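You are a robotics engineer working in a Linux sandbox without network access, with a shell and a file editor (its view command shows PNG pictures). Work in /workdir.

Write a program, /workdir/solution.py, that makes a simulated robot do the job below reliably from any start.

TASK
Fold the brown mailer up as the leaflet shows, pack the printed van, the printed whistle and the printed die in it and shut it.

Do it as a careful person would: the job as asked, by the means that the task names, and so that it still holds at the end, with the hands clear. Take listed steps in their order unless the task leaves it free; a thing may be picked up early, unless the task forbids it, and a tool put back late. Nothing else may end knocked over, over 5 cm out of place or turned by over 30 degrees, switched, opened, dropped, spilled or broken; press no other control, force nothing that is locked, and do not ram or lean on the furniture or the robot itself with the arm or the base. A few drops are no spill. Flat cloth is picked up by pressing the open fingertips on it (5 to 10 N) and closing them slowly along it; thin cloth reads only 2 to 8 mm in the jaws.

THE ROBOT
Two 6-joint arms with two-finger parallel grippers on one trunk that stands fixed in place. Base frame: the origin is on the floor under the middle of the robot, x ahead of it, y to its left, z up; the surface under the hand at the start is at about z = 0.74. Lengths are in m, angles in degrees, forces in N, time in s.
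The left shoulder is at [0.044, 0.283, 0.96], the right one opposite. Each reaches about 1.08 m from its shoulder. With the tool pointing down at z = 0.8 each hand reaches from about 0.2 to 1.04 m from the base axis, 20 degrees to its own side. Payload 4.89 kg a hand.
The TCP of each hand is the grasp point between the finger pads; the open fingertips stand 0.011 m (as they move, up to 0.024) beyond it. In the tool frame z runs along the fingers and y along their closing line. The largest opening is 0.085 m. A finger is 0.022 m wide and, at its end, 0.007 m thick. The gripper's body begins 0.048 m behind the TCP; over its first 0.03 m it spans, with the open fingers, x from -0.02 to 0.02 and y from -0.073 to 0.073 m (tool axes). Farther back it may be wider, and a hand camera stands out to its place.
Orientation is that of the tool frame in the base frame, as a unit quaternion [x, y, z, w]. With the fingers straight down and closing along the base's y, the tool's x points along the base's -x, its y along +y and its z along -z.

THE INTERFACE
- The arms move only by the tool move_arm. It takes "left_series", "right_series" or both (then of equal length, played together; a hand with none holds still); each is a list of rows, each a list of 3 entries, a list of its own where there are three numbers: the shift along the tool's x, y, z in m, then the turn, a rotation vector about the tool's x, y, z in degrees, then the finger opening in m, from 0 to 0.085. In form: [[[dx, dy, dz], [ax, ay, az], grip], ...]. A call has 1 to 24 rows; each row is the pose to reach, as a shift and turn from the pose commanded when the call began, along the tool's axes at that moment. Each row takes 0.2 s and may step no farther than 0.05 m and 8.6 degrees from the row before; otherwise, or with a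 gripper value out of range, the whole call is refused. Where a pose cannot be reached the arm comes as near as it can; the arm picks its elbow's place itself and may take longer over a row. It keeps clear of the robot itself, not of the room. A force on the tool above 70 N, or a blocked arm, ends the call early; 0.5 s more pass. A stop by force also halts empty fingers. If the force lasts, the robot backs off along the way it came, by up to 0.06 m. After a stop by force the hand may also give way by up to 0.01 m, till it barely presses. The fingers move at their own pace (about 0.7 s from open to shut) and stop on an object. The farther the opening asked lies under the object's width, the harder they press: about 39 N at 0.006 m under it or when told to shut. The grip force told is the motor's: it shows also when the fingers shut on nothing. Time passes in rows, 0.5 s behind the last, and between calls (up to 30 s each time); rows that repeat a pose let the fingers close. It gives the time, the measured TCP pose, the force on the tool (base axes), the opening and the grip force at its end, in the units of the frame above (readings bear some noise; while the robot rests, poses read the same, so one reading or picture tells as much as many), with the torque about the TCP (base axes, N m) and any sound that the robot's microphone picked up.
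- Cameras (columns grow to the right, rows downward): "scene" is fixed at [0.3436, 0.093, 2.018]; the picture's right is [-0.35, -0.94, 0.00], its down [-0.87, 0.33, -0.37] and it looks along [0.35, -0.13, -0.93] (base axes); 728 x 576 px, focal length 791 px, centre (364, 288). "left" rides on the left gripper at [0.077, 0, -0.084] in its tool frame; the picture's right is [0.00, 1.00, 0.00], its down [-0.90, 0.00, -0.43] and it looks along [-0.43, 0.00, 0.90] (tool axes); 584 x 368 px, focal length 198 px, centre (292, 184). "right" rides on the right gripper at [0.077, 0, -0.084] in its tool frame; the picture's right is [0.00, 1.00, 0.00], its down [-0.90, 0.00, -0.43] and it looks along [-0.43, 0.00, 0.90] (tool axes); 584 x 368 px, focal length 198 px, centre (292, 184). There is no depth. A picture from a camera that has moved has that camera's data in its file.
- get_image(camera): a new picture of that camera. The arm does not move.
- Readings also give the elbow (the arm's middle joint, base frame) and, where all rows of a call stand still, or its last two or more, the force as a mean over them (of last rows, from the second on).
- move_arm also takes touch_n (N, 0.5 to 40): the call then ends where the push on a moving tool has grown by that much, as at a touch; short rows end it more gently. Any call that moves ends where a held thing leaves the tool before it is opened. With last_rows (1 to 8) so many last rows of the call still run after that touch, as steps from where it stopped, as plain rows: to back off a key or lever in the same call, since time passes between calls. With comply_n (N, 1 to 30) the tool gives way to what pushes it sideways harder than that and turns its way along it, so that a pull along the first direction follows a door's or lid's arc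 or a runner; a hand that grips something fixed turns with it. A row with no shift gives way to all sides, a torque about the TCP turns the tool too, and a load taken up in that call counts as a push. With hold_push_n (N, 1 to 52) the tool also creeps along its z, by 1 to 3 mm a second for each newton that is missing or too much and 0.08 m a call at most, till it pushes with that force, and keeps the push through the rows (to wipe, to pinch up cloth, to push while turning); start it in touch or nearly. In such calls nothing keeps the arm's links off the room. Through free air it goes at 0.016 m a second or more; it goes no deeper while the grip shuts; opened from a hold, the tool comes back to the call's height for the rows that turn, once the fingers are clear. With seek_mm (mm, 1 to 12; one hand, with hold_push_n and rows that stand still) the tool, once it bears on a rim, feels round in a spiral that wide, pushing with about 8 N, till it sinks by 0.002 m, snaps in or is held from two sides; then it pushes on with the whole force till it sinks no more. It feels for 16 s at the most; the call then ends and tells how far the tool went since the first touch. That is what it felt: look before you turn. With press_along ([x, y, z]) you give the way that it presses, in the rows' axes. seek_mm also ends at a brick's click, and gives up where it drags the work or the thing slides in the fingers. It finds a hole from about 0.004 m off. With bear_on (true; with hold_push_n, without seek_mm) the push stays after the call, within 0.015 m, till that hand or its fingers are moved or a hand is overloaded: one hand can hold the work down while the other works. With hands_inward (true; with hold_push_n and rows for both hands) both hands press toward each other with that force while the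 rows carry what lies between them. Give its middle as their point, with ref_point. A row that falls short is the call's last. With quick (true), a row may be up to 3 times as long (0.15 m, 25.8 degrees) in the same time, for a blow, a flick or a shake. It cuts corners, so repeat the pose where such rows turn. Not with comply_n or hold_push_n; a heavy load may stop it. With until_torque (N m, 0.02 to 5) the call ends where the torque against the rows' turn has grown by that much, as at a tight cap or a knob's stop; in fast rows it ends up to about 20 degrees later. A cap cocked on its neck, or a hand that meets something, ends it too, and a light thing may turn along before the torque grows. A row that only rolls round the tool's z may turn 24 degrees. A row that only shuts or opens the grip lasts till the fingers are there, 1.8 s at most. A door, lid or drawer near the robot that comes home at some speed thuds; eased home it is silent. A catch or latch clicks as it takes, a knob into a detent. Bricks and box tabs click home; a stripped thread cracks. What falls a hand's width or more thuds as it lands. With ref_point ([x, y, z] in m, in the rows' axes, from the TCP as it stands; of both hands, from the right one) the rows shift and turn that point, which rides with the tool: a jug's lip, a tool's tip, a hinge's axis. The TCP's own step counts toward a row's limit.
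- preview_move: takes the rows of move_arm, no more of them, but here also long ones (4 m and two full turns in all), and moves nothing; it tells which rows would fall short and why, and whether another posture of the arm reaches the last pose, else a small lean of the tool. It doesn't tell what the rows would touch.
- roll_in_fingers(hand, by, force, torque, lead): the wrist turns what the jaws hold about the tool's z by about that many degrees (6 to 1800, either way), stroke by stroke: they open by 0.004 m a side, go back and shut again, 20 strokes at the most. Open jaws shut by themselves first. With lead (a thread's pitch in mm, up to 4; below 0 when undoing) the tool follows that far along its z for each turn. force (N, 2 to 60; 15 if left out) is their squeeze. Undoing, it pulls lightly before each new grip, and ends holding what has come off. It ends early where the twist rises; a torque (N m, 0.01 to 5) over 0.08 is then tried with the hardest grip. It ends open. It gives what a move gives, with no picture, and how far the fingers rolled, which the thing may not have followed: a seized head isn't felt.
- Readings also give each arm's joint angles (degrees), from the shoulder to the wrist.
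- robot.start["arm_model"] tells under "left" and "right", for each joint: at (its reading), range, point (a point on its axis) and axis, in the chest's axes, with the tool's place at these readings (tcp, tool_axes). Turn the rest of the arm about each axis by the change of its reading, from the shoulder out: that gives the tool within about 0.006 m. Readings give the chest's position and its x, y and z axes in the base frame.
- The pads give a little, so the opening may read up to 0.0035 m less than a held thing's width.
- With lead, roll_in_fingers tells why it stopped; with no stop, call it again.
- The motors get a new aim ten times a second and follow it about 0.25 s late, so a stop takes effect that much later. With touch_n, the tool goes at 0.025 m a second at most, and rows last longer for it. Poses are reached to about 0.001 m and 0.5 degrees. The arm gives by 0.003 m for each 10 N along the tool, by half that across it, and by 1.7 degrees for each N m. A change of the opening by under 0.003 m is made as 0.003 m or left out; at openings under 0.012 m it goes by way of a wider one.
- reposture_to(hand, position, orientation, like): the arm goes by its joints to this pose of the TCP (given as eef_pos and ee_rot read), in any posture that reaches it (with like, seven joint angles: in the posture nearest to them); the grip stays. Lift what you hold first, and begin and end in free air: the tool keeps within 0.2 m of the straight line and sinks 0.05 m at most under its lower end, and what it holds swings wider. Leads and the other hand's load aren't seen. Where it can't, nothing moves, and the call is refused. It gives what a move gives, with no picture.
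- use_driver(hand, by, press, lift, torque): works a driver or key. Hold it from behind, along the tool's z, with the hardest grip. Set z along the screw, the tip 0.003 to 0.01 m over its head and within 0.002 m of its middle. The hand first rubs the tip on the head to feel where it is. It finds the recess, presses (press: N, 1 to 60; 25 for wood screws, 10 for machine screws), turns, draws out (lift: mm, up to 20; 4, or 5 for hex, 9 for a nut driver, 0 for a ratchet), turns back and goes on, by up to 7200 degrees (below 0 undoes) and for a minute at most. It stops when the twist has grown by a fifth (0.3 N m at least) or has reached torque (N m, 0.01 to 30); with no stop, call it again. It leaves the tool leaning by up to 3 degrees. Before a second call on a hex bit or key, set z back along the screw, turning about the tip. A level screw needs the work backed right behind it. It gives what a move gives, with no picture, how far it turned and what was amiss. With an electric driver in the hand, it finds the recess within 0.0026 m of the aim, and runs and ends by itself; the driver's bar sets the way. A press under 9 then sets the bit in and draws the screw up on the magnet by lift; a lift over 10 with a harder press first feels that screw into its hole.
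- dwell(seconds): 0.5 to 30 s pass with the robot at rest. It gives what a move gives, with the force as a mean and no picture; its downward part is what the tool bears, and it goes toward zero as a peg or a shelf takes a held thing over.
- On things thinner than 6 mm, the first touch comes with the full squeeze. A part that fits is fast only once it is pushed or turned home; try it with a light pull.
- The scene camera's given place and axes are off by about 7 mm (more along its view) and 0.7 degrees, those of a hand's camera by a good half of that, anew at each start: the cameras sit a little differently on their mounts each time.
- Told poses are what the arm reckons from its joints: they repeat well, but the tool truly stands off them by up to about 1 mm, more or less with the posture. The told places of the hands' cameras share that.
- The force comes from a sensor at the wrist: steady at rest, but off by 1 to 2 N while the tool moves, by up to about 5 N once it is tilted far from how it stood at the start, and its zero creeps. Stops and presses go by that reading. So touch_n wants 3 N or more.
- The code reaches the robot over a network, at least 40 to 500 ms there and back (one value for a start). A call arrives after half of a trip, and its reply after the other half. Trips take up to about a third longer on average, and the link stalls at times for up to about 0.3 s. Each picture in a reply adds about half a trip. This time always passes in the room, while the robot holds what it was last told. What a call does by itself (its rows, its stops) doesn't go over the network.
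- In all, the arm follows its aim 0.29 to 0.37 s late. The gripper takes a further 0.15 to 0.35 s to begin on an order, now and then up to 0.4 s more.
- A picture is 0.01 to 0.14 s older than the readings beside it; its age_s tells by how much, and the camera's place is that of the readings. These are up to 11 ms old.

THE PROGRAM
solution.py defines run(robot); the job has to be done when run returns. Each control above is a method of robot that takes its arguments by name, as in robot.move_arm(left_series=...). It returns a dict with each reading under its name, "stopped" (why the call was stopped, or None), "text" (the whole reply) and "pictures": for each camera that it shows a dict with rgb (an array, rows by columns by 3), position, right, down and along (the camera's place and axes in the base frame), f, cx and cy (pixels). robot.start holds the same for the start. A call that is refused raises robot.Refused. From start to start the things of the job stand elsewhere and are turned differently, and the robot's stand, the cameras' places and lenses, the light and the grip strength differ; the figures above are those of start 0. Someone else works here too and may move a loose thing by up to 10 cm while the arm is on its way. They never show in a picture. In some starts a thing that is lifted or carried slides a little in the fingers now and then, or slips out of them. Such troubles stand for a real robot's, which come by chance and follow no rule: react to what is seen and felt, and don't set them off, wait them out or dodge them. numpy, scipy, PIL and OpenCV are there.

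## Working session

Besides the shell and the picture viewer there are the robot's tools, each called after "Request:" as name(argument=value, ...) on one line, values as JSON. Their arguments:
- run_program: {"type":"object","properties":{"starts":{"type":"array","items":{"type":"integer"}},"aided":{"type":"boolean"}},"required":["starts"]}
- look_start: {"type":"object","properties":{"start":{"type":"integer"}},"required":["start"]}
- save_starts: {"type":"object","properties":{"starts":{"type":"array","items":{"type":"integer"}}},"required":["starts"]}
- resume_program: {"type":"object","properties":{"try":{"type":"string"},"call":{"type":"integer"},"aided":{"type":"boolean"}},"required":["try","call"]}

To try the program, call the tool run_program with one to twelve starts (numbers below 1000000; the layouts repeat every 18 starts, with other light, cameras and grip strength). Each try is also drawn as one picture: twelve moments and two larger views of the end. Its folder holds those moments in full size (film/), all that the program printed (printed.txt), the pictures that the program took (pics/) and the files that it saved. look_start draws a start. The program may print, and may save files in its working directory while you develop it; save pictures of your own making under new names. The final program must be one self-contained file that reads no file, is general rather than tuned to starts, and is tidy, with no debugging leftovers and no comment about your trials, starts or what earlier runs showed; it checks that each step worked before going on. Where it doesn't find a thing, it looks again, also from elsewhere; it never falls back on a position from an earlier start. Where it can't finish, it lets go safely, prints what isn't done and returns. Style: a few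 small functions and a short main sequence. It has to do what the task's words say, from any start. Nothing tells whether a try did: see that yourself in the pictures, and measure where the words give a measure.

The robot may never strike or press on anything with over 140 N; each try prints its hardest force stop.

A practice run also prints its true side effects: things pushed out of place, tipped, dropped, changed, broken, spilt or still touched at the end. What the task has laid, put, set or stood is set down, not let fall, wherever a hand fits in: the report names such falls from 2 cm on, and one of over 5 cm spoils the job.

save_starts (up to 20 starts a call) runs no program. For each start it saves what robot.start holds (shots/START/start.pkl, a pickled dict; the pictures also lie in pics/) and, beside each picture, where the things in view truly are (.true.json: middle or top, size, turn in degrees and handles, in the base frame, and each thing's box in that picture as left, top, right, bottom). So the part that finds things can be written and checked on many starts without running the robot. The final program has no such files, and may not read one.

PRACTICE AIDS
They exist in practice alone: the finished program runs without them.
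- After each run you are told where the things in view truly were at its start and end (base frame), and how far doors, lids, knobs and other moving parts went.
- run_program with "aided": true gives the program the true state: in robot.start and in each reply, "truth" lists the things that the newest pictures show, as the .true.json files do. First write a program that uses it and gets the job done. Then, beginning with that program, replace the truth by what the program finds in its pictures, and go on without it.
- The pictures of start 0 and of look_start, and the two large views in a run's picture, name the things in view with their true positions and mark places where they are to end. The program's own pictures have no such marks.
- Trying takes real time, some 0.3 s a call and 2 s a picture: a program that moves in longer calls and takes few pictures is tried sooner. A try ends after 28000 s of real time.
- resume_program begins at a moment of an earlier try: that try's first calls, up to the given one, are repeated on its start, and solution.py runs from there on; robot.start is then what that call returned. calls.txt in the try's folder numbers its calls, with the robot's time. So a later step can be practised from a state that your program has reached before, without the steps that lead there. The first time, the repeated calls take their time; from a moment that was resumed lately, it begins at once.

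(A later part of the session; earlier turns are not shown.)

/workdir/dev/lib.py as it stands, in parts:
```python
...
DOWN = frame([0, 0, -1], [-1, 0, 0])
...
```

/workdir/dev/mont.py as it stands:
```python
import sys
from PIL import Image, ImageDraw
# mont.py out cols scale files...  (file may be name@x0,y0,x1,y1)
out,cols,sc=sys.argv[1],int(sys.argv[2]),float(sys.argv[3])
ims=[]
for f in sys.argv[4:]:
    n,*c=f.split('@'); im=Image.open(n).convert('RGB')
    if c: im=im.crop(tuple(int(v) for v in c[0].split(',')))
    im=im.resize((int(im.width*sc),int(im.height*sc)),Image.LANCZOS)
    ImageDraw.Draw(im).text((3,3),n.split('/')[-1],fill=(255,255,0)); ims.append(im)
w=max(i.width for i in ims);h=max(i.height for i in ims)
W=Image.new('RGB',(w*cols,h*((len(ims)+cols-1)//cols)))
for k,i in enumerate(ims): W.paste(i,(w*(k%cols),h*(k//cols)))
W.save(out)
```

```bash
cd /workdir && grep -n "stopped\|stops so far\|^[0-9]* clock\|left_grip_width" runs/013_start11/texts.txt | tail -22 | cut -c1-330; awk '/^10 clock/,/^1[1-9] clock/' runs/010_start11/texts.txt | cut -c1-400 | grep -v "^chest\|elbow\|allow"
```

```text
202:19 clock: 37.7
207:left_grip_width: 0.0
222:21 clock: 42.8
227:left_grip_width: 0.0
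242:23 clock: 44.1
247:left_grip_width: 0.039
262:stops so far: 1, the hardest at 70 N
263:stopped in row 2 (left hand): the force on the tool passed its limit at 70 N (the readings are from after the stop); the commanded pose is now the measured one
264:24 clock: 45.1
269:left_grip_width: 0.0688
284:stops so far: 1, the hardest at 70 N
285:stopped in row 1 (left hand): the force on the tool changed by as much as was asked; the commanded pose now lies on the row's line, as far along as the tool got
286:25 clock: 49.7
291:left_grip_width: 0.0816
306:stops so far: 1, the hardest at 70 N
307:27 clock: 52.0
312:left_grip_width: 0.08
327:stops so far: 1, the hardest at 70 N
328:stopped in row 9 (left hand): the held thing left the tool; the commanded pose is now the measured one
329:29 clock: 56.6
334:left_grip_width: 0.0861
349:stops so far: 1, the hardest at 70 N
10 clock: 19.4
left_eef_pos: [0.7211, 0.0423, 0.7667]
left_ee_rot: [-0.003, 0.943, -0.31, -0.117]
left_wrist_force: [-1.2, -1.1, 9.2]
left_ft_torque: [-0.19, -0.11, 0.0]
left_grip_width: 0.0048
left_gripper_force: 0.1
left_joint angles: [8.0, 52.5, 0.0, 76.5, 119.0, 52.3, 5.0]
right_eef_pos: [0.5744, -0.0001, 0.7671]
right_ee_rot: [0.66, -0.652, 0.261, -0.266]
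right_wrist_force: [-2.5, 0.8, -0.1]
right_ft_torque: [-0.1, -0.1, -0.11]
right_grip_width: 0.0
right_gripper_force: 27.8
right_joint angles: [36.0, 47.3, 0.0, 112.6, 198.0, 113.4, -62.9]
stops so far: 1, the hardest at 70 N
stopped in row 8 (left hand): the force on the tool passed its limit at 70 N (the readings are from after the stop); the commanded pose is now the measured one
12 clock: 21.6
```

```bash
cd /workdir && cat > dev/kin.py <<'E'
"""Offline arm model: FK, IK, capsules, and a dry-run robot."""
import numpy as np, pickle
from scipy.spatial.transform import Rotation as Rot
S0 = pickle.load(open("/workdir/shots/11/start.pkl", "rb"))
IDX = [0, 1, 3, 4, 5, 6]
class Arm:
    def __init__(s, m):
        s.q0 = np.radians(np.array(m["at"])[IDX]); s.rng = np.radians(np.array(m["range"])[IDX])
        s.pt = np.array(m["point"])[IDX] + [0, 0, 0.96]; s.ax = np.array(m["axis"])[IDX]; s.ax /= np.linalg.norm(s.ax, axis=1)[:, None]
        s.tcp = np.array(m["tcp"]) + [0, 0, 0.96]; s.R = Rot.from_matrix(np.array(m["tool_axes"]).T).as_matrix()
    def fk(s, q):
        R = np.eye(3); t = np.zeros(3); P = []; A = []
        Rs = Rot.from_rotvec(s.ax * (q - s.q0)[:, None]).as_matrix()
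        for i in range(6):
            P.append(R @ s.pt[i] + t); A.append(R @ s.ax[i])
            t = R @ (s.pt[i] - Rs[i] @ s.pt[i]) + t; R = R @ Rs[i]
        return R @ s.tcp + t, R @ s.R, np.array(P), np.array(A)
    def ik(s, q, p, R, it=25):
        q = q.copy()
        for _ in range(it):
            pp, RR, P, A = s.fk(q)
            e = np.r_[p - pp, Rot.from_matrix(R @ RR.T).as_rotvec()]
            if np.abs(e).max() < 2e-5: break
            J = np.vstack([np.cross(A, pp - P).T, A.T])
            dq = J.T @ np.linalg.solve(J @ J.T + 1e-5 * np.eye(6), e)
            q = np.clip(q + dq * min(1, 0.3 / np.abs(dq).max()), s.rng[:, 0], s.rng[:, 1])
        return q, np.linalg.norm(e[:3]), np.degrees(np.linalg.norm(e[3:]))
    def spheres(s, q, g):
        """(centre, radius, name) spheres approximating wrist and gripper"""
        p, R, P, A = s.fk(q); out = []
        def cap(a, b, r, nm):
            n = int(np.linalg.norm(np.array(b) - a) / (0.6 * r)) + 1
            for k in range(n + 1): out.append((np.array(a) + (np.array(b) - a) * k / n, r, nm))
        w1 = P[3]; w2 = P[4]; w3 = w2 + A[4] * ((P[5] - w2) @ A[4]); d = (w2 - w1) / np.linalg.norm(w2 - w1); e = (w3 - w2) / np.linalg.norm(w3 - w2)
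        cap(P[2], w1, 0.042, "fore"); cap(w1 - 0.02 * d, w2, 0.045, "w1"); cap(w2 - 0.02 * e, w3, 0.045, "w2")
        T = lambda x, y, z: p + R @ np.array([x, y, z]) / 1000
        cap(w3 - 0.02 * R[:, 2], T(0, 0, -150), 0.042, "w3"); cap(T(0, 0, -150), T(0, 0, -85), 0.0375, "palm")
        cap(T(77, 0, -100), T(77, 0, -112), 0.024, "cam"); cap(T(35, 0, -125), T(70, 0, -115), 0.01, "stalk")
        u = g / 0.085; w = g * 500; tip = 11 + 13.2 * np.sqrt(max(0, 1 - u * u)) ** 1.3
        for sg in (-1, 1):
            for x in (-7, 0, 7): cap(T(x, sg * (w + 2.2), tip - 4), T(x, sg * (w + 4), tip - 35), 0.004, "pad")
            cap(T(0, sg * (w + 7), tip - 12), T(0, sg * (w + 8), tip - 40), 0.007, "finger")
            cap(T(0, sg * (w + 10), tip - 44), T(0, sg * (w + 22), tip - 52), 0.011, "link")
            cap(T(0, sg * (w + 22), tip - 52), T(0, sg * (53 + 8 * u), -64 - 22 * u), 0.012, "link")
            for x in (-12, 12): cap(T(x, sg * (w + 8), tip - 44), T(x, sg * 13, -77), 0.0075, "knuckle")
        return np.array([o[0] for o in out]), np.array([o[1] for o in out]), [o[2] for o in out]
ARMS = {h: Arm(S0["arm_model"][h]) for h in ("left", "right")}
def clearance(ql, gl, qr, gr):
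    a, ra, na = ARMS["left"].spheres(ql, gl); b, rb, nb = ARMS["right"].spheres(qr, gr)
    D = np.linalg.norm(a[:, None] - b[None], axis=2) - ra[:, None] - rb[None]
    i, j = np.unravel_index(D.argmin(), D.shape); return D[i, j], na[i], nb[j]
if __name__ == "__main__":
    for h, A in ARMS.items():
        p, R, P, ax = A.fk(A.q0); print(h, np.round(P, 3), np.round(p, 3))
    A = ARMS["right"]; DOWN = np.diag([-1., 1, -1])
    for z in (0.764, 0.85, 0.95):
        row = []
        for y in (0.15, 0.05, -0.05, -0.15, -0.3, -0.42):
            q = A.q0
            for x in np.arange(0.6, 1.2, 0.005):
                q, e, a = A.ik(q, np.array([x, y, z]), DOWN, 60)
                if e > 1e-3 or q[2] < np.radians(12): break
            row.append(round(float(x), 3))
        print(z, row)
E
python3 dev/kin.py; python3 dev/mont.py v/a.png 3 3 shots/0/pics/000_scene.png@490,130,680,300 shots/12/pics/000_scene.png@60,180,250,370 shots/1/pics/000_scene.png@30,220,220,400
```

```text
left [[0.06  0.42  0.96 ]
 [0.046 0.283 0.96 ]
 [0.176 0.401 1.368]
 [0.542 0.363 1.234]
 [0.529 0.236 1.234]
 [0.629 0.226 1.134]] [0.629 0.226 0.992]
right [[ 0.06  -0.42   0.96 ]
 [ 0.064 -0.282  0.96 ]
 [ 0.224 -0.417  1.352]
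 [ 0.603 -0.427  1.253]
 [ 0.606 -0.3    1.253]
 [ 0.706 -0.302  1.154]] [ 0.707 -0.302  1.012]
0.764 [0.785, 0.855, 0.905, 0.945, 0.975, 0.985]
0.85 [0.775, 0.845, 0.895, 0.935, 0.965, 0.975]
0.95 [0.745, 0.815, 0.87, 0.91, 0.945, 0.95]
```

View /workdir/v/a.png

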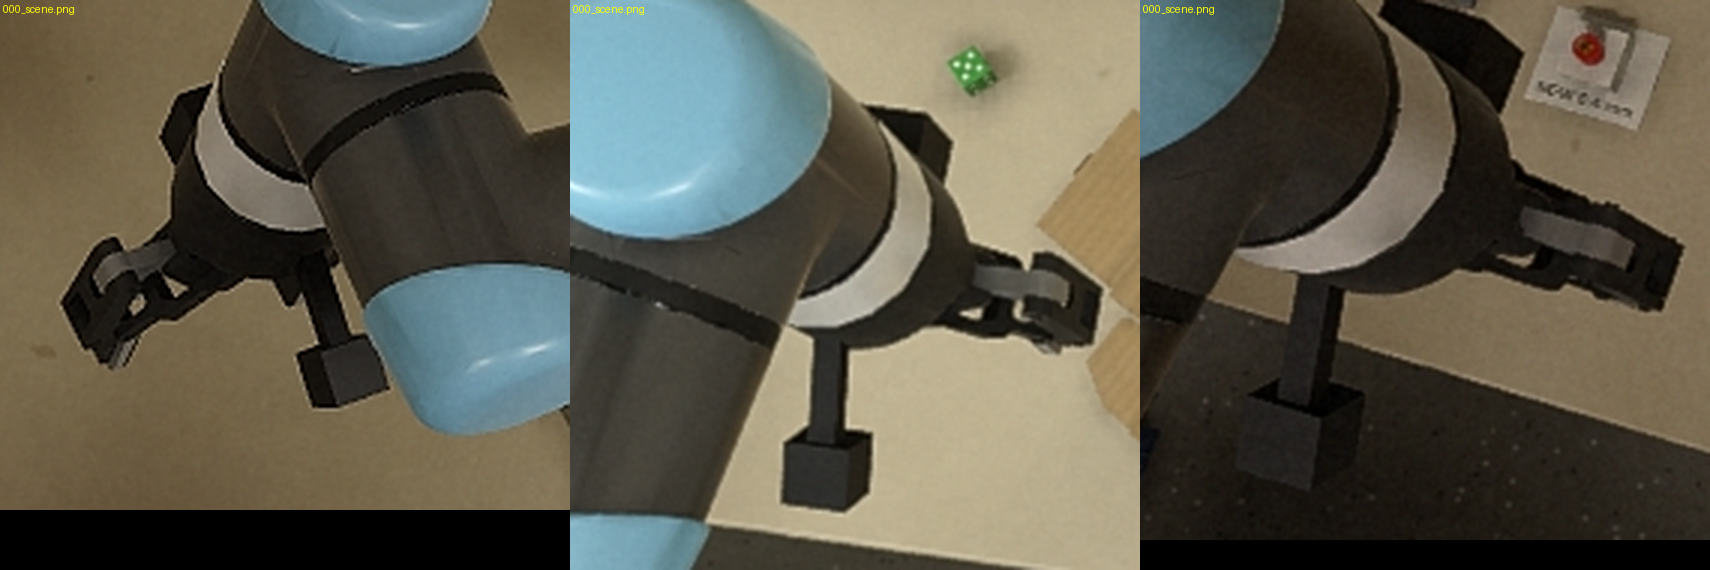

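```bash
cd /workdir && ls && ls dev runs && cat dev/lib.py
```

```text
dev
pics
runs
shots
solution.py
start0
tab.py
v
dev:
e1.py
e2.py
e3.py
e4.py
e5.py
e6.py
e7.py
e8.py
kin.py
lib.py
mont.py
rect.py

runs:
002_start11
003_start11
004_start11
005_start11
006_start11
007_start11
008_start11
009_start11
010_start11
011_start11
012_start11
013_start11
import numpy as np, cv2, pickle, time
from scipy.spatial.transform import Rotation as Rot

HANDS = ("left", "right")
def unit(v):
    v = np.asarray(v, float); return v / np.linalg.norm(v)
def rot(axis, deg):
    return Rot.from_rotvec(unit(axis) * np.radians(deg)).as_matrix()
def frame(z, x):
    z = unit(z); x = np.asarray(x, float); x = unit(x - z * (x @ z))
    return np.column_stack([x, np.cross(z, x), z])
DOWN = frame([0, 0, -1], [-1, 0, 0])
X, Y, Z = np.eye(3)

class Bot:
    def __init__(s, robot):
        s.r = robot; s.last = robot.start; s.cmd = {}; s.grip = {}; s.T = {}; s.n = 0
        for h in HANDS:
            s.sync(h); w = s.last[h + "_grip_width"]; s.grip[h] = 0.0 if w < 0.003 else min(0.085, w)
        s.note(s.last)
    def note(s, r):
        for t in r.get("truth", []) or []: s.T[t["name"].replace("brown mailer ", "")] = t
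    def pose(s, h):
        return np.array(s.last[h + "_eef_pos"]), Rot.from_quat(s.last[h + "_ee_rot"]).as_matrix()
    def force(s, h): return np.array(s.last[h + "_wrist_force"])
    def sync(s, h): s.cmd[h] = s.pose(h)
    def pic(s, cam):
        r = s.r.get_image(camera=cam); s.n += 1; s.note(r); return r["pictures"][cam]
    def rows(s, paths, **kw):
        n = max(len(p) for p in paths.values())
        for i in range(0, n, 24):
            a = {}; end = {}
            for h, path in paths.items():
                path = (list(path) + [path[-1]] * n)[:n][i:i + 24]
                p0, R0 = s.cmd[h]
                a[h + "_series"] = [[[float(v) for v in R0.T @ (p - p0)], [float(v) for v in Rot.from_matrix(R0.T @ R).as_rotvec(degrees=True)], float(g)] for p, R, g in path]
                end[h] = path[-1]
            s.last = s.r.move_arm(**a, **kw); s.n += 1; s.note(s.last)
            with open("texts.txt", "a") as f: print(s.n, s.last["text"], file=f)
            for h in paths:
                s.cmd[h] = end[h][:2]; s.grip[h] = end[h][2]
                if s.last["stopped"] or "hold_push_n" in kw: s.sync(h)
            if "out of reach" in s.last["text"] or "short by" in s.last["text"]:
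                log("SHORT", [l for l in s.last["text"].split("\n") if "short by" in l]); raise SystemExit
            if s.last["stopped"]: return s.last["stopped"]
    def line(s, h, way, step=0.04, turn=7.5):
        out = []; p0, R0 = s.cmd[h]; g = s.grip[h]
        for w in way:
            p, R = np.asarray(w[0], float), w[1]; g = w[2] if len(w) > 2 else g
            rv = Rot.from_matrix(R0.T @ R).as_rotvec()
            n = max(1, int(np.ceil(max(np.linalg.norm(p - p0) / step, np.degrees(np.linalg.norm(rv)) / turn))))
            out += [(p0 + (p - p0) * k / n, R0 @ Rot.from_rotvec(rv * k / n).as_matrix(), g) for k in range(1, n + 1)]
            p0, R0 = p, R
        return out
    def go(s, step=0.04, turn=7.5, opts={}, **ways):
        return s.rows({h: s.line(h, w, step, turn) for h, w in ways.items()}, **opts)
    def show(s, tag, h=None):
        o = f"[{s.n}] {tag} t={s.last['clock']}" + (f" STOP({s.last['stopped'][:70]})" if s.last['stopped'] else "")
        for k in ([h] if h else HANDS):
            p, R = s.pose(k)
            o += f" |{k[0]} q={np.round(s.M.T@(p-s.c)*1000,1)} e={np.round(s.M.T@(p-s.cmd[k][0])*1000,1)} {np.degrees(Rot.from_matrix(R.T@s.cmd[k][1]).magnitude()):.1f} F={np.round(s.M.T@s.force(k),1)} w={s.last[k+'_grip_width']}"
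        extra = [l for l in s.last["text"].split("\n") if not l.startswith(("left", "right", "chest", "clock", "stopped"))]
        log(o, extra if extra else "")
    def angles(s):
        log("   ", {"".join(w[0] for w in k.split()): t["now"] for k, t in s.T.items() if "now" in t and abs(t["now"]) > 0.5}, [s.T["brown mailer"][k] for k in ("centre", "yaw", "tilt")])
    def locate(s):
        m = s.T["brown mailer"]; s.c = np.array(m["centre"]); s.c[2] = 0.74; s.M = rot(Z, m["yaw"])
    def W(s, x, y, z): return s.c + s.M @ np.array([x, y, z]) / 1000
np.set_printoptions(suppress=True, linewidth=200)
def log(*a):
    with open("log.txt", "a") as f: print(*a, file=f)

TIP = 0.0242
def hand(b, tip, lean=(0, 0), spin=0, corner=(0, 0)):
    """pose with the shut tip's point `corner` (tool x,y mm) at mailer point tip (mm); lean = body tilt toward mailer (+x,+y); spin about tool axis"""
    t = np.hypot(*lean)
    R = rot(Z, spin) @ frame(-Z, -Y)
    if t: R = rot([-lean[1], lean[0], 0], t) @ R
    R = b.M @ R
    return b.W(*tip) - R @ [corner[0] / 1000, corner[1] / 1000, TIP], R
def hold(b, h, n=15):
    p, R = b.cmd[h]
    b.go(opts=dict(touch_n=4), **{h: [(p - 0.03 * Z, R)]})
    p, R = b.cmd[h]
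    b.rows({h: [(p, R, b.grip[h])] * 5}, hold_push_n=n, bear_on=True, press_along=[float(v) for v in R.T @ -Z]); b.show("hold", h)
def wall_tip(th, al, L=57, d=14):
    a, al = np.radians(th), np.radians(al)
    u = np.array([np.cos(a), np.sin(a)]); n = np.array([np.sin(a), -np.cos(a)])
    if a <= np.pi / 2 - al: return [0, 1.5] + L * u + 1.5 * n - d * np.array([np.sin(al), np.cos(al)])
    return [0, 1.5] + (L - d) * u + 1.5 * n
def polar(th, r):
    a = np.radians(th); return np.array([r * np.cos(a) + 1.5 * np.sin(a), 1.5 + r * np.sin(a) - 1.5 * np.cos(a)])
def up(b, h, dz=0.08):
    b.sync(h); p, R = b.cmd[h]; b.go(**{h: [(p + dz * Z, R)]})
```

```bash
cd /workdir && cat dev/kin.py && cat dev/e6.py && cat dev/e7.py && cat dev/rect.py dev/mont.py
```

```text
"""Offline arm model: FK, IK, capsules, and a dry-run robot."""
import numpy as np, pickle
from scipy.spatial.transform import Rotation as Rot
S0 = pickle.load(open("/workdir/shots/11/start.pkl", "rb"))
IDX = [0, 1, 3, 4, 5, 6]
class Arm:
    def __init__(s, m):
        s.q0 = np.radians(np.array(m["at"])[IDX]); s.rng = np.radians(np.array(m["range"])[IDX])
        s.pt = np.array(m["point"])[IDX] + [0, 0, 0.96]; s.ax = np.array(m["axis"])[IDX]; s.ax /= np.linalg.norm(s.ax, axis=1)[:, None]
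        s.tcp = np.array(m["tcp"]) + [0, 0, 0.96]; s.R = Rot.from_matrix(np.array(m["tool_axes"]).T).as_matrix()
    def fk(s, q):
        R = np.eye(3); t = np.zeros(3); P = []; A = []
        Rs = Rot.from_rotvec(s.ax * (q - s.q0)[:, None]).as_matrix()
        for i in range(6):
            P.append(R @ s.pt[i] + t); A.append(R @ s.ax[i])
            t = R @ (s.pt[i] - Rs[i] @ s.pt[i]) + t; R = R @ Rs[i]
        return R @ s.tcp + t, R @ s.R, np.array(P), np.array(A)
    def ik(s, q, p, R, it=25):
        q = q.copy()
        for _ in range(it):
            pp, RR, P, A = s.fk(q)
            e = np.r_[p - pp, Rot.from_matrix(R @ RR.T).as_rotvec()]
            if np.abs(e).max() < 2e-5: break
            J = np.vstack([np.cross(A, pp - P).T, A.T])
            dq = J.T @ np.linalg.solve(J @ J.T + 1e-5 * np.eye(6), e)
            q = np.clip(q + dq * min(1, 0.3 / np.abs(dq).max()), s.rng[:, 0], s.rng[:, 1])
        return q, np.linalg.norm(e[:3]), np.degrees(np.linalg.norm(e[3:]))
    def spheres(s, q, g):
        """(centre, radius, name) spheres approximating wrist and gripper"""
        p, R, P, A = s.fk(q); out = []
        def cap(a, b, r, nm):
            n = int(np.linalg.norm(np.array(b) - a) / (0.6 * r)) + 1
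            for k in range(n + 1): out.append((np.array(a) + (np.array(b) - a) * k / n, r, nm))
        w1 = P[3]; w2 = P[4]; w3 = w2 + A[4] * ((P[5] - w2) @ A[4]); d = (w2 - w1) / np.linalg.norm(w2 - w1); e = (w3 - w2) / np.linalg.norm(w3 - w2)
        cap(P[2], w1, 0.042, "fore"); cap(w1 - 0.02 * d, w2, 0.045, "w1"); cap(w2 - 0.02 * e, w3, 0.045, "w2")
        T = lambda x, y, z: p + R @ np.array([x, y, z]) / 1000
        cap(w3 - 0.02 * R[:, 2], T(0, 0, -150), 0.042, "w3"); cap(T(0, 0, -150), T(0, 0, -85), 0.0375, "palm")
        cap(T(77, 0, -100), T(77, 0, -112), 0.024, "cam"); cap(T(35, 0, -125), T(70, 0, -115), 0.01, "stalk")
        u = g / 0.085; w = g * 500; tip = 11 + 13.2 * np.sqrt(max(0, 1 - u * u)) ** 1.3
        for sg in (-1, 1):
            for x in (-7, 0, 7): cap(T(x, sg * (w + 2.2), tip - 4), T(x, sg * (w + 4), tip - 35), 0.004, "pad")
            cap(T(0, sg * (w + 7), tip - 12), T(0, sg * (w + 8), tip - 40), 0.007, "finger")
            cap(T(0, sg * (w + 10), tip - 44), T(0, sg * (w + 22), tip - 52), 0.011, "link")
            cap(T(0, sg * (w + 22), tip - 52), T(0, sg * (53 + 8 * u), -64 - 22 * u), 0.012, "link")
            for x in (-12, 12): cap(T(x, sg * (w + 8), tip - 44), T(x, sg * 13, -77), 0.0075, "knuckle")
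        return np.array([o[0] for o in out]), np.array([o[1] for o in out]), [o[2] for o in out]
ARMS = {h: Arm(S0["arm_model"][h]) for h in ("left", "right")}
def clearance(ql, gl, qr, gr):
    a, ra, na = ARMS["left"].spheres(ql, gl); b, rb, nb = ARMS["right"].spheres(qr, gr)
    D = np.linalg.norm(a[:, None] - b[None], axis=2) - ra[:, None] - rb[None]
    i, j = np.unravel_index(D.argmin(), D.shape); return D[i, j], na[i], nb[j]
if __name__ == "__main__":
    for h, A in ARMS.items():
        p, R, P, ax = A.fk(A.q0); print(h, np.round(P, 3), np.round(p, 3))
    A = ARMS["right"]; DOWN = np.diag([-1., 1, -1])
    for z in (0.764, 0.85, 0.95):
        row = []
        for y in (0.15, 0.05, -0.05, -0.15, -0.3, -0.42):
            q = A.q0
            for x in np.arange(0.6, 1.2, 0.005):
                q, e, a = A.ik(q, np.array([x, y, z]), DOWN, 60)
                if e > 1e-3 or q[2] < np.radians(12): break
            row.append(round(float(x), 3))
        print(z, row)
def wall_tip(th, al, L=57, d=14):
    a, al = np.radians(th), np.radians(al)
    u = np.array([np.cos(a), np.sin(a)]); n = np.array([np.sin(a), -np.cos(a)])
    if a <= np.pi / 2 - al: return [0, 1.5] + L * u + 1.5 * n - d * np.array([np.sin(al), np.cos(al)])
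    return [0, 1.5] + (L - d) * u + 1.5 * n
def run(robot):
    b = Bot(robot); b.locate(); W = b.W
    H = lambda *a, **k: hand(b, *a, **k)
    b.go(left=[(*H((0, 45, 60)), 0.085), H((0, 45, 5))])
    b.go(left=[H((0, 45, -20))], opts=dict(touch_n=4)); b.show("touch", "left")
    p, R = b.cmd["left"]
    b.rows({"left": [(p, R, 0.085)] * 8 + b.line("left", [(p - 0.105 * X, R)], 0.01)}, hold_push_n=10); b.show("drag", "left")
    b.go(left=[(b.cmd["left"][0] + 0.06 * Z, R)]); b.pic("left"); b.angles(); b.locate()
    b.go(left=[(*H((0, 10, 60), (-35, 15)), 0), H((0, 10, 15), (-35, 15))], right=[(*H((25, -150, 100), (0, -45), 90), 0), H((25, -140, -15), (0, -45), 90)]); b.show("above")
    hold(b, "left", 25)
    def P(th):
        d, z = wall_tip(th, 45); return H((25, -51.5 - d, z), (0, -45), 90, corner=(0, -4.5))
    b.go(right=[P(-10)] * 2); b.show("under", "right")
    th0 = 0
    for top in (20, 40, 60, 90, 110, 130):
        b.go(right=[P(t) for t in range(th0, top + 1, 5)] + [P(top)] * 3); b.show(f"th{top}")
        b.pic("right"); b.angles()
        if b.T["front wall"]["now"] < top - 15: return
        b.go(right=[P(t) for t in range(top, -1, -5)]); b.pic("right"); b.angles()
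        if top in (90, 130): robot.dwell(seconds=20); b.pic("right"); b.angles()
    b.pic("scene"); b.pic("left"); b.angles()
def run(robot):
    b = Bot(robot); b.locate(); W = b.W
    H = lambda *a, **k: hand(b, *a, **k)
    b.go(left=[(*H((0, 45, 60)), 0), H((0, 45, 10))])
    b.go(left=[H((0, 45, -20))], opts=dict(touch_n=4)); b.show("touch", "left")
    p, R = b.cmd["left"]
    b.rows({"left": [(p, R, 0)] * 6 + b.line("left", [(p - 0.105 * X, R)], 0.01)}, hold_push_n=10); b.show("drag", "left")
    up(b, "left"); b.pic("left"); b.angles(); b.locate()
    b.go(left=[(*H((-138, 0, 60), (-30, 0), 90), 0.06), H((-138, 0, 12), (-30, 0), 90)], right=[(*H((-30, 280, 150)), 0), H((-30, 280, 10))]); b.show("above")
    hold(b, "left", 25)
    def E(th, c=5):
        d, z = polar(th, 208.5 - c); return H((-30, 51.5 + d, z), corner=(11, 0))
    b.go(right=[E(0, -5)] * 2); b.show("down", "right")
    b.go(right=[E(0)] * 2, step=0.002); b.show("edge")
    b.go(right=[E(t) for t in (0.5, 1, 2, 3, 5, 7, 10, 10, 10)]); b.show("10"); b.pic("left"); b.angles()
    b.go(right=[E(t) for t in range(12, 51, 3)] + [E(50)] * 2); b.show("50"); b.pic("left"); b.angles()
    b.go(right=[E(t, 5 - (50 - t) / 2) for t in range(50, 14, -5)]); b.show("back"); b.pic("left"); b.angles()
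    if b.T["back wall"]["now"] < 10: return
    def P(th):
        al = np.interp(th, [45, 110], [40, 0]); d, z = wall_tip(th, al, 208.5, 20); return H((-30, 51.5 + d, z), (0, al), corner=(11, 0))
    b.go(right=[H((-30, 285, 40), (0, 40), corner=(11, 0)), P(10)])
    b.go(right=[P(t) for t in range(10, 91, 5)] + [P(90)] * 2); b.show("90"); b.pic("left"); b.angles()
    b.go(right=[P(t) for t in range(90, 151, 5)] + [P(150)] * 2); b.show("150"); b.pic("left"); b.angles()
    def Q(th, r):
        d, z = polar(th, r); return H((-30, 51.5 + d, z), corner=(11, 0))
    b.go(right=[Q(150, 50)], step=0.02); b.show("slid"); b.pic("left"); b.angles()
    b.go(right=[Q(t, 50) for t in range(150, 186, 5)], opts=dict(touch_n=12)); b.show("flat"); b.pic("left"); b.angles()
    b.go(right=[Q(t, 50) for t in range(170, 149, -5)] + [Q(150, 188)] + [P(t) for t in range(150, 60, -5)]); b.pic("left"); b.pic("scene"); b.angles()
import numpy as np, cv2, pickle, json
def proj(p, P):
    d = P - p["position"]; w = d @ p["along"]
    return np.stack([p["cx"] + p["f"] * (d @ p["right"]) / w, p["cy"] + p["f"] * (d @ p["down"]) / w], -1)
def top(p, x0=0.5, x1=1.2, y0=-0.6, y1=0.6, res=0.002, z=0.74):
    xs = np.arange(x1, x0, -res); ys = np.arange(y1, y0, -res)
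    Yg, Xg = np.meshgrid(ys, xs); uv = proj(p, np.dstack([Xg, Yg, np.full_like(Xg, z)])).astype(np.float32) - 0.5
    return cv2.remap(p["rgb"], uv[..., 0], uv[..., 1], cv2.INTER_CUBIC)
if __name__ == "__main__":
    ims = []
    for s in (0, 2, 5, 7, 12, 16):
        p = pickle.load(open(f"shots/{s}/start.pkl", "rb"))["pictures"]["scene"]
        im = top(p).copy()
        for x in np.arange(0.5, 1.2, 0.1):
            r = int(round((1.2 - x) / 0.002)); im[min(r, 349), ::4] = (255, 255, 0); cv2.putText(im, f"{x:.1f}", (0, r - 2), 0, 0.35, (255, 255, 0))
        for y in np.arange(-0.5, 0.6, 0.1):
            r = int(round((0.6 - y) / 0.002)); im[::4, r] = (255, 255, 0); cv2.putText(im, f"{y:.1f}", (r, 345), 0, 0.35, (255, 255, 0))
        ims.append(im[:350, :600])
    cv2.imwrite("v/a.png", np.vstack([np.hstack(ims[i:i + 2]) for i in (0, 2, 4)])[..., ::-1])
import sys
from PIL import Image, ImageDraw
# mont.py out cols scale files...  (file may be name@x0,y0,x1,y1)
out,cols,sc=sys.argv[1],int(sys.argv[2]),float(sys.argv[3])
ims=[]
for f in sys.argv[4:]:
    n,*c=f.split('@'); im=Image.open(n).convert('RGB')
    if c: im=im.crop(tuple(int(v) for v in c[0].split(',')))
    im=im.resize((int(im.width*sc),int(im.height*sc)),Image.LANCZOS)
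    ImageDraw.Draw(im).text((3,3),n.split('/')[-1],fill=(255,255,0)); ims.append(im)
w=max(i.width for i in ims);h=max(i.height for i in ims)
W=Image.new('RGB',(w*cols,h*((len(ims)+cols-1)//cols)))
for k,i in enumerate(ims): W.paste(i,(w*(k%cols),h*(k//cols)))
W.save(out)
```

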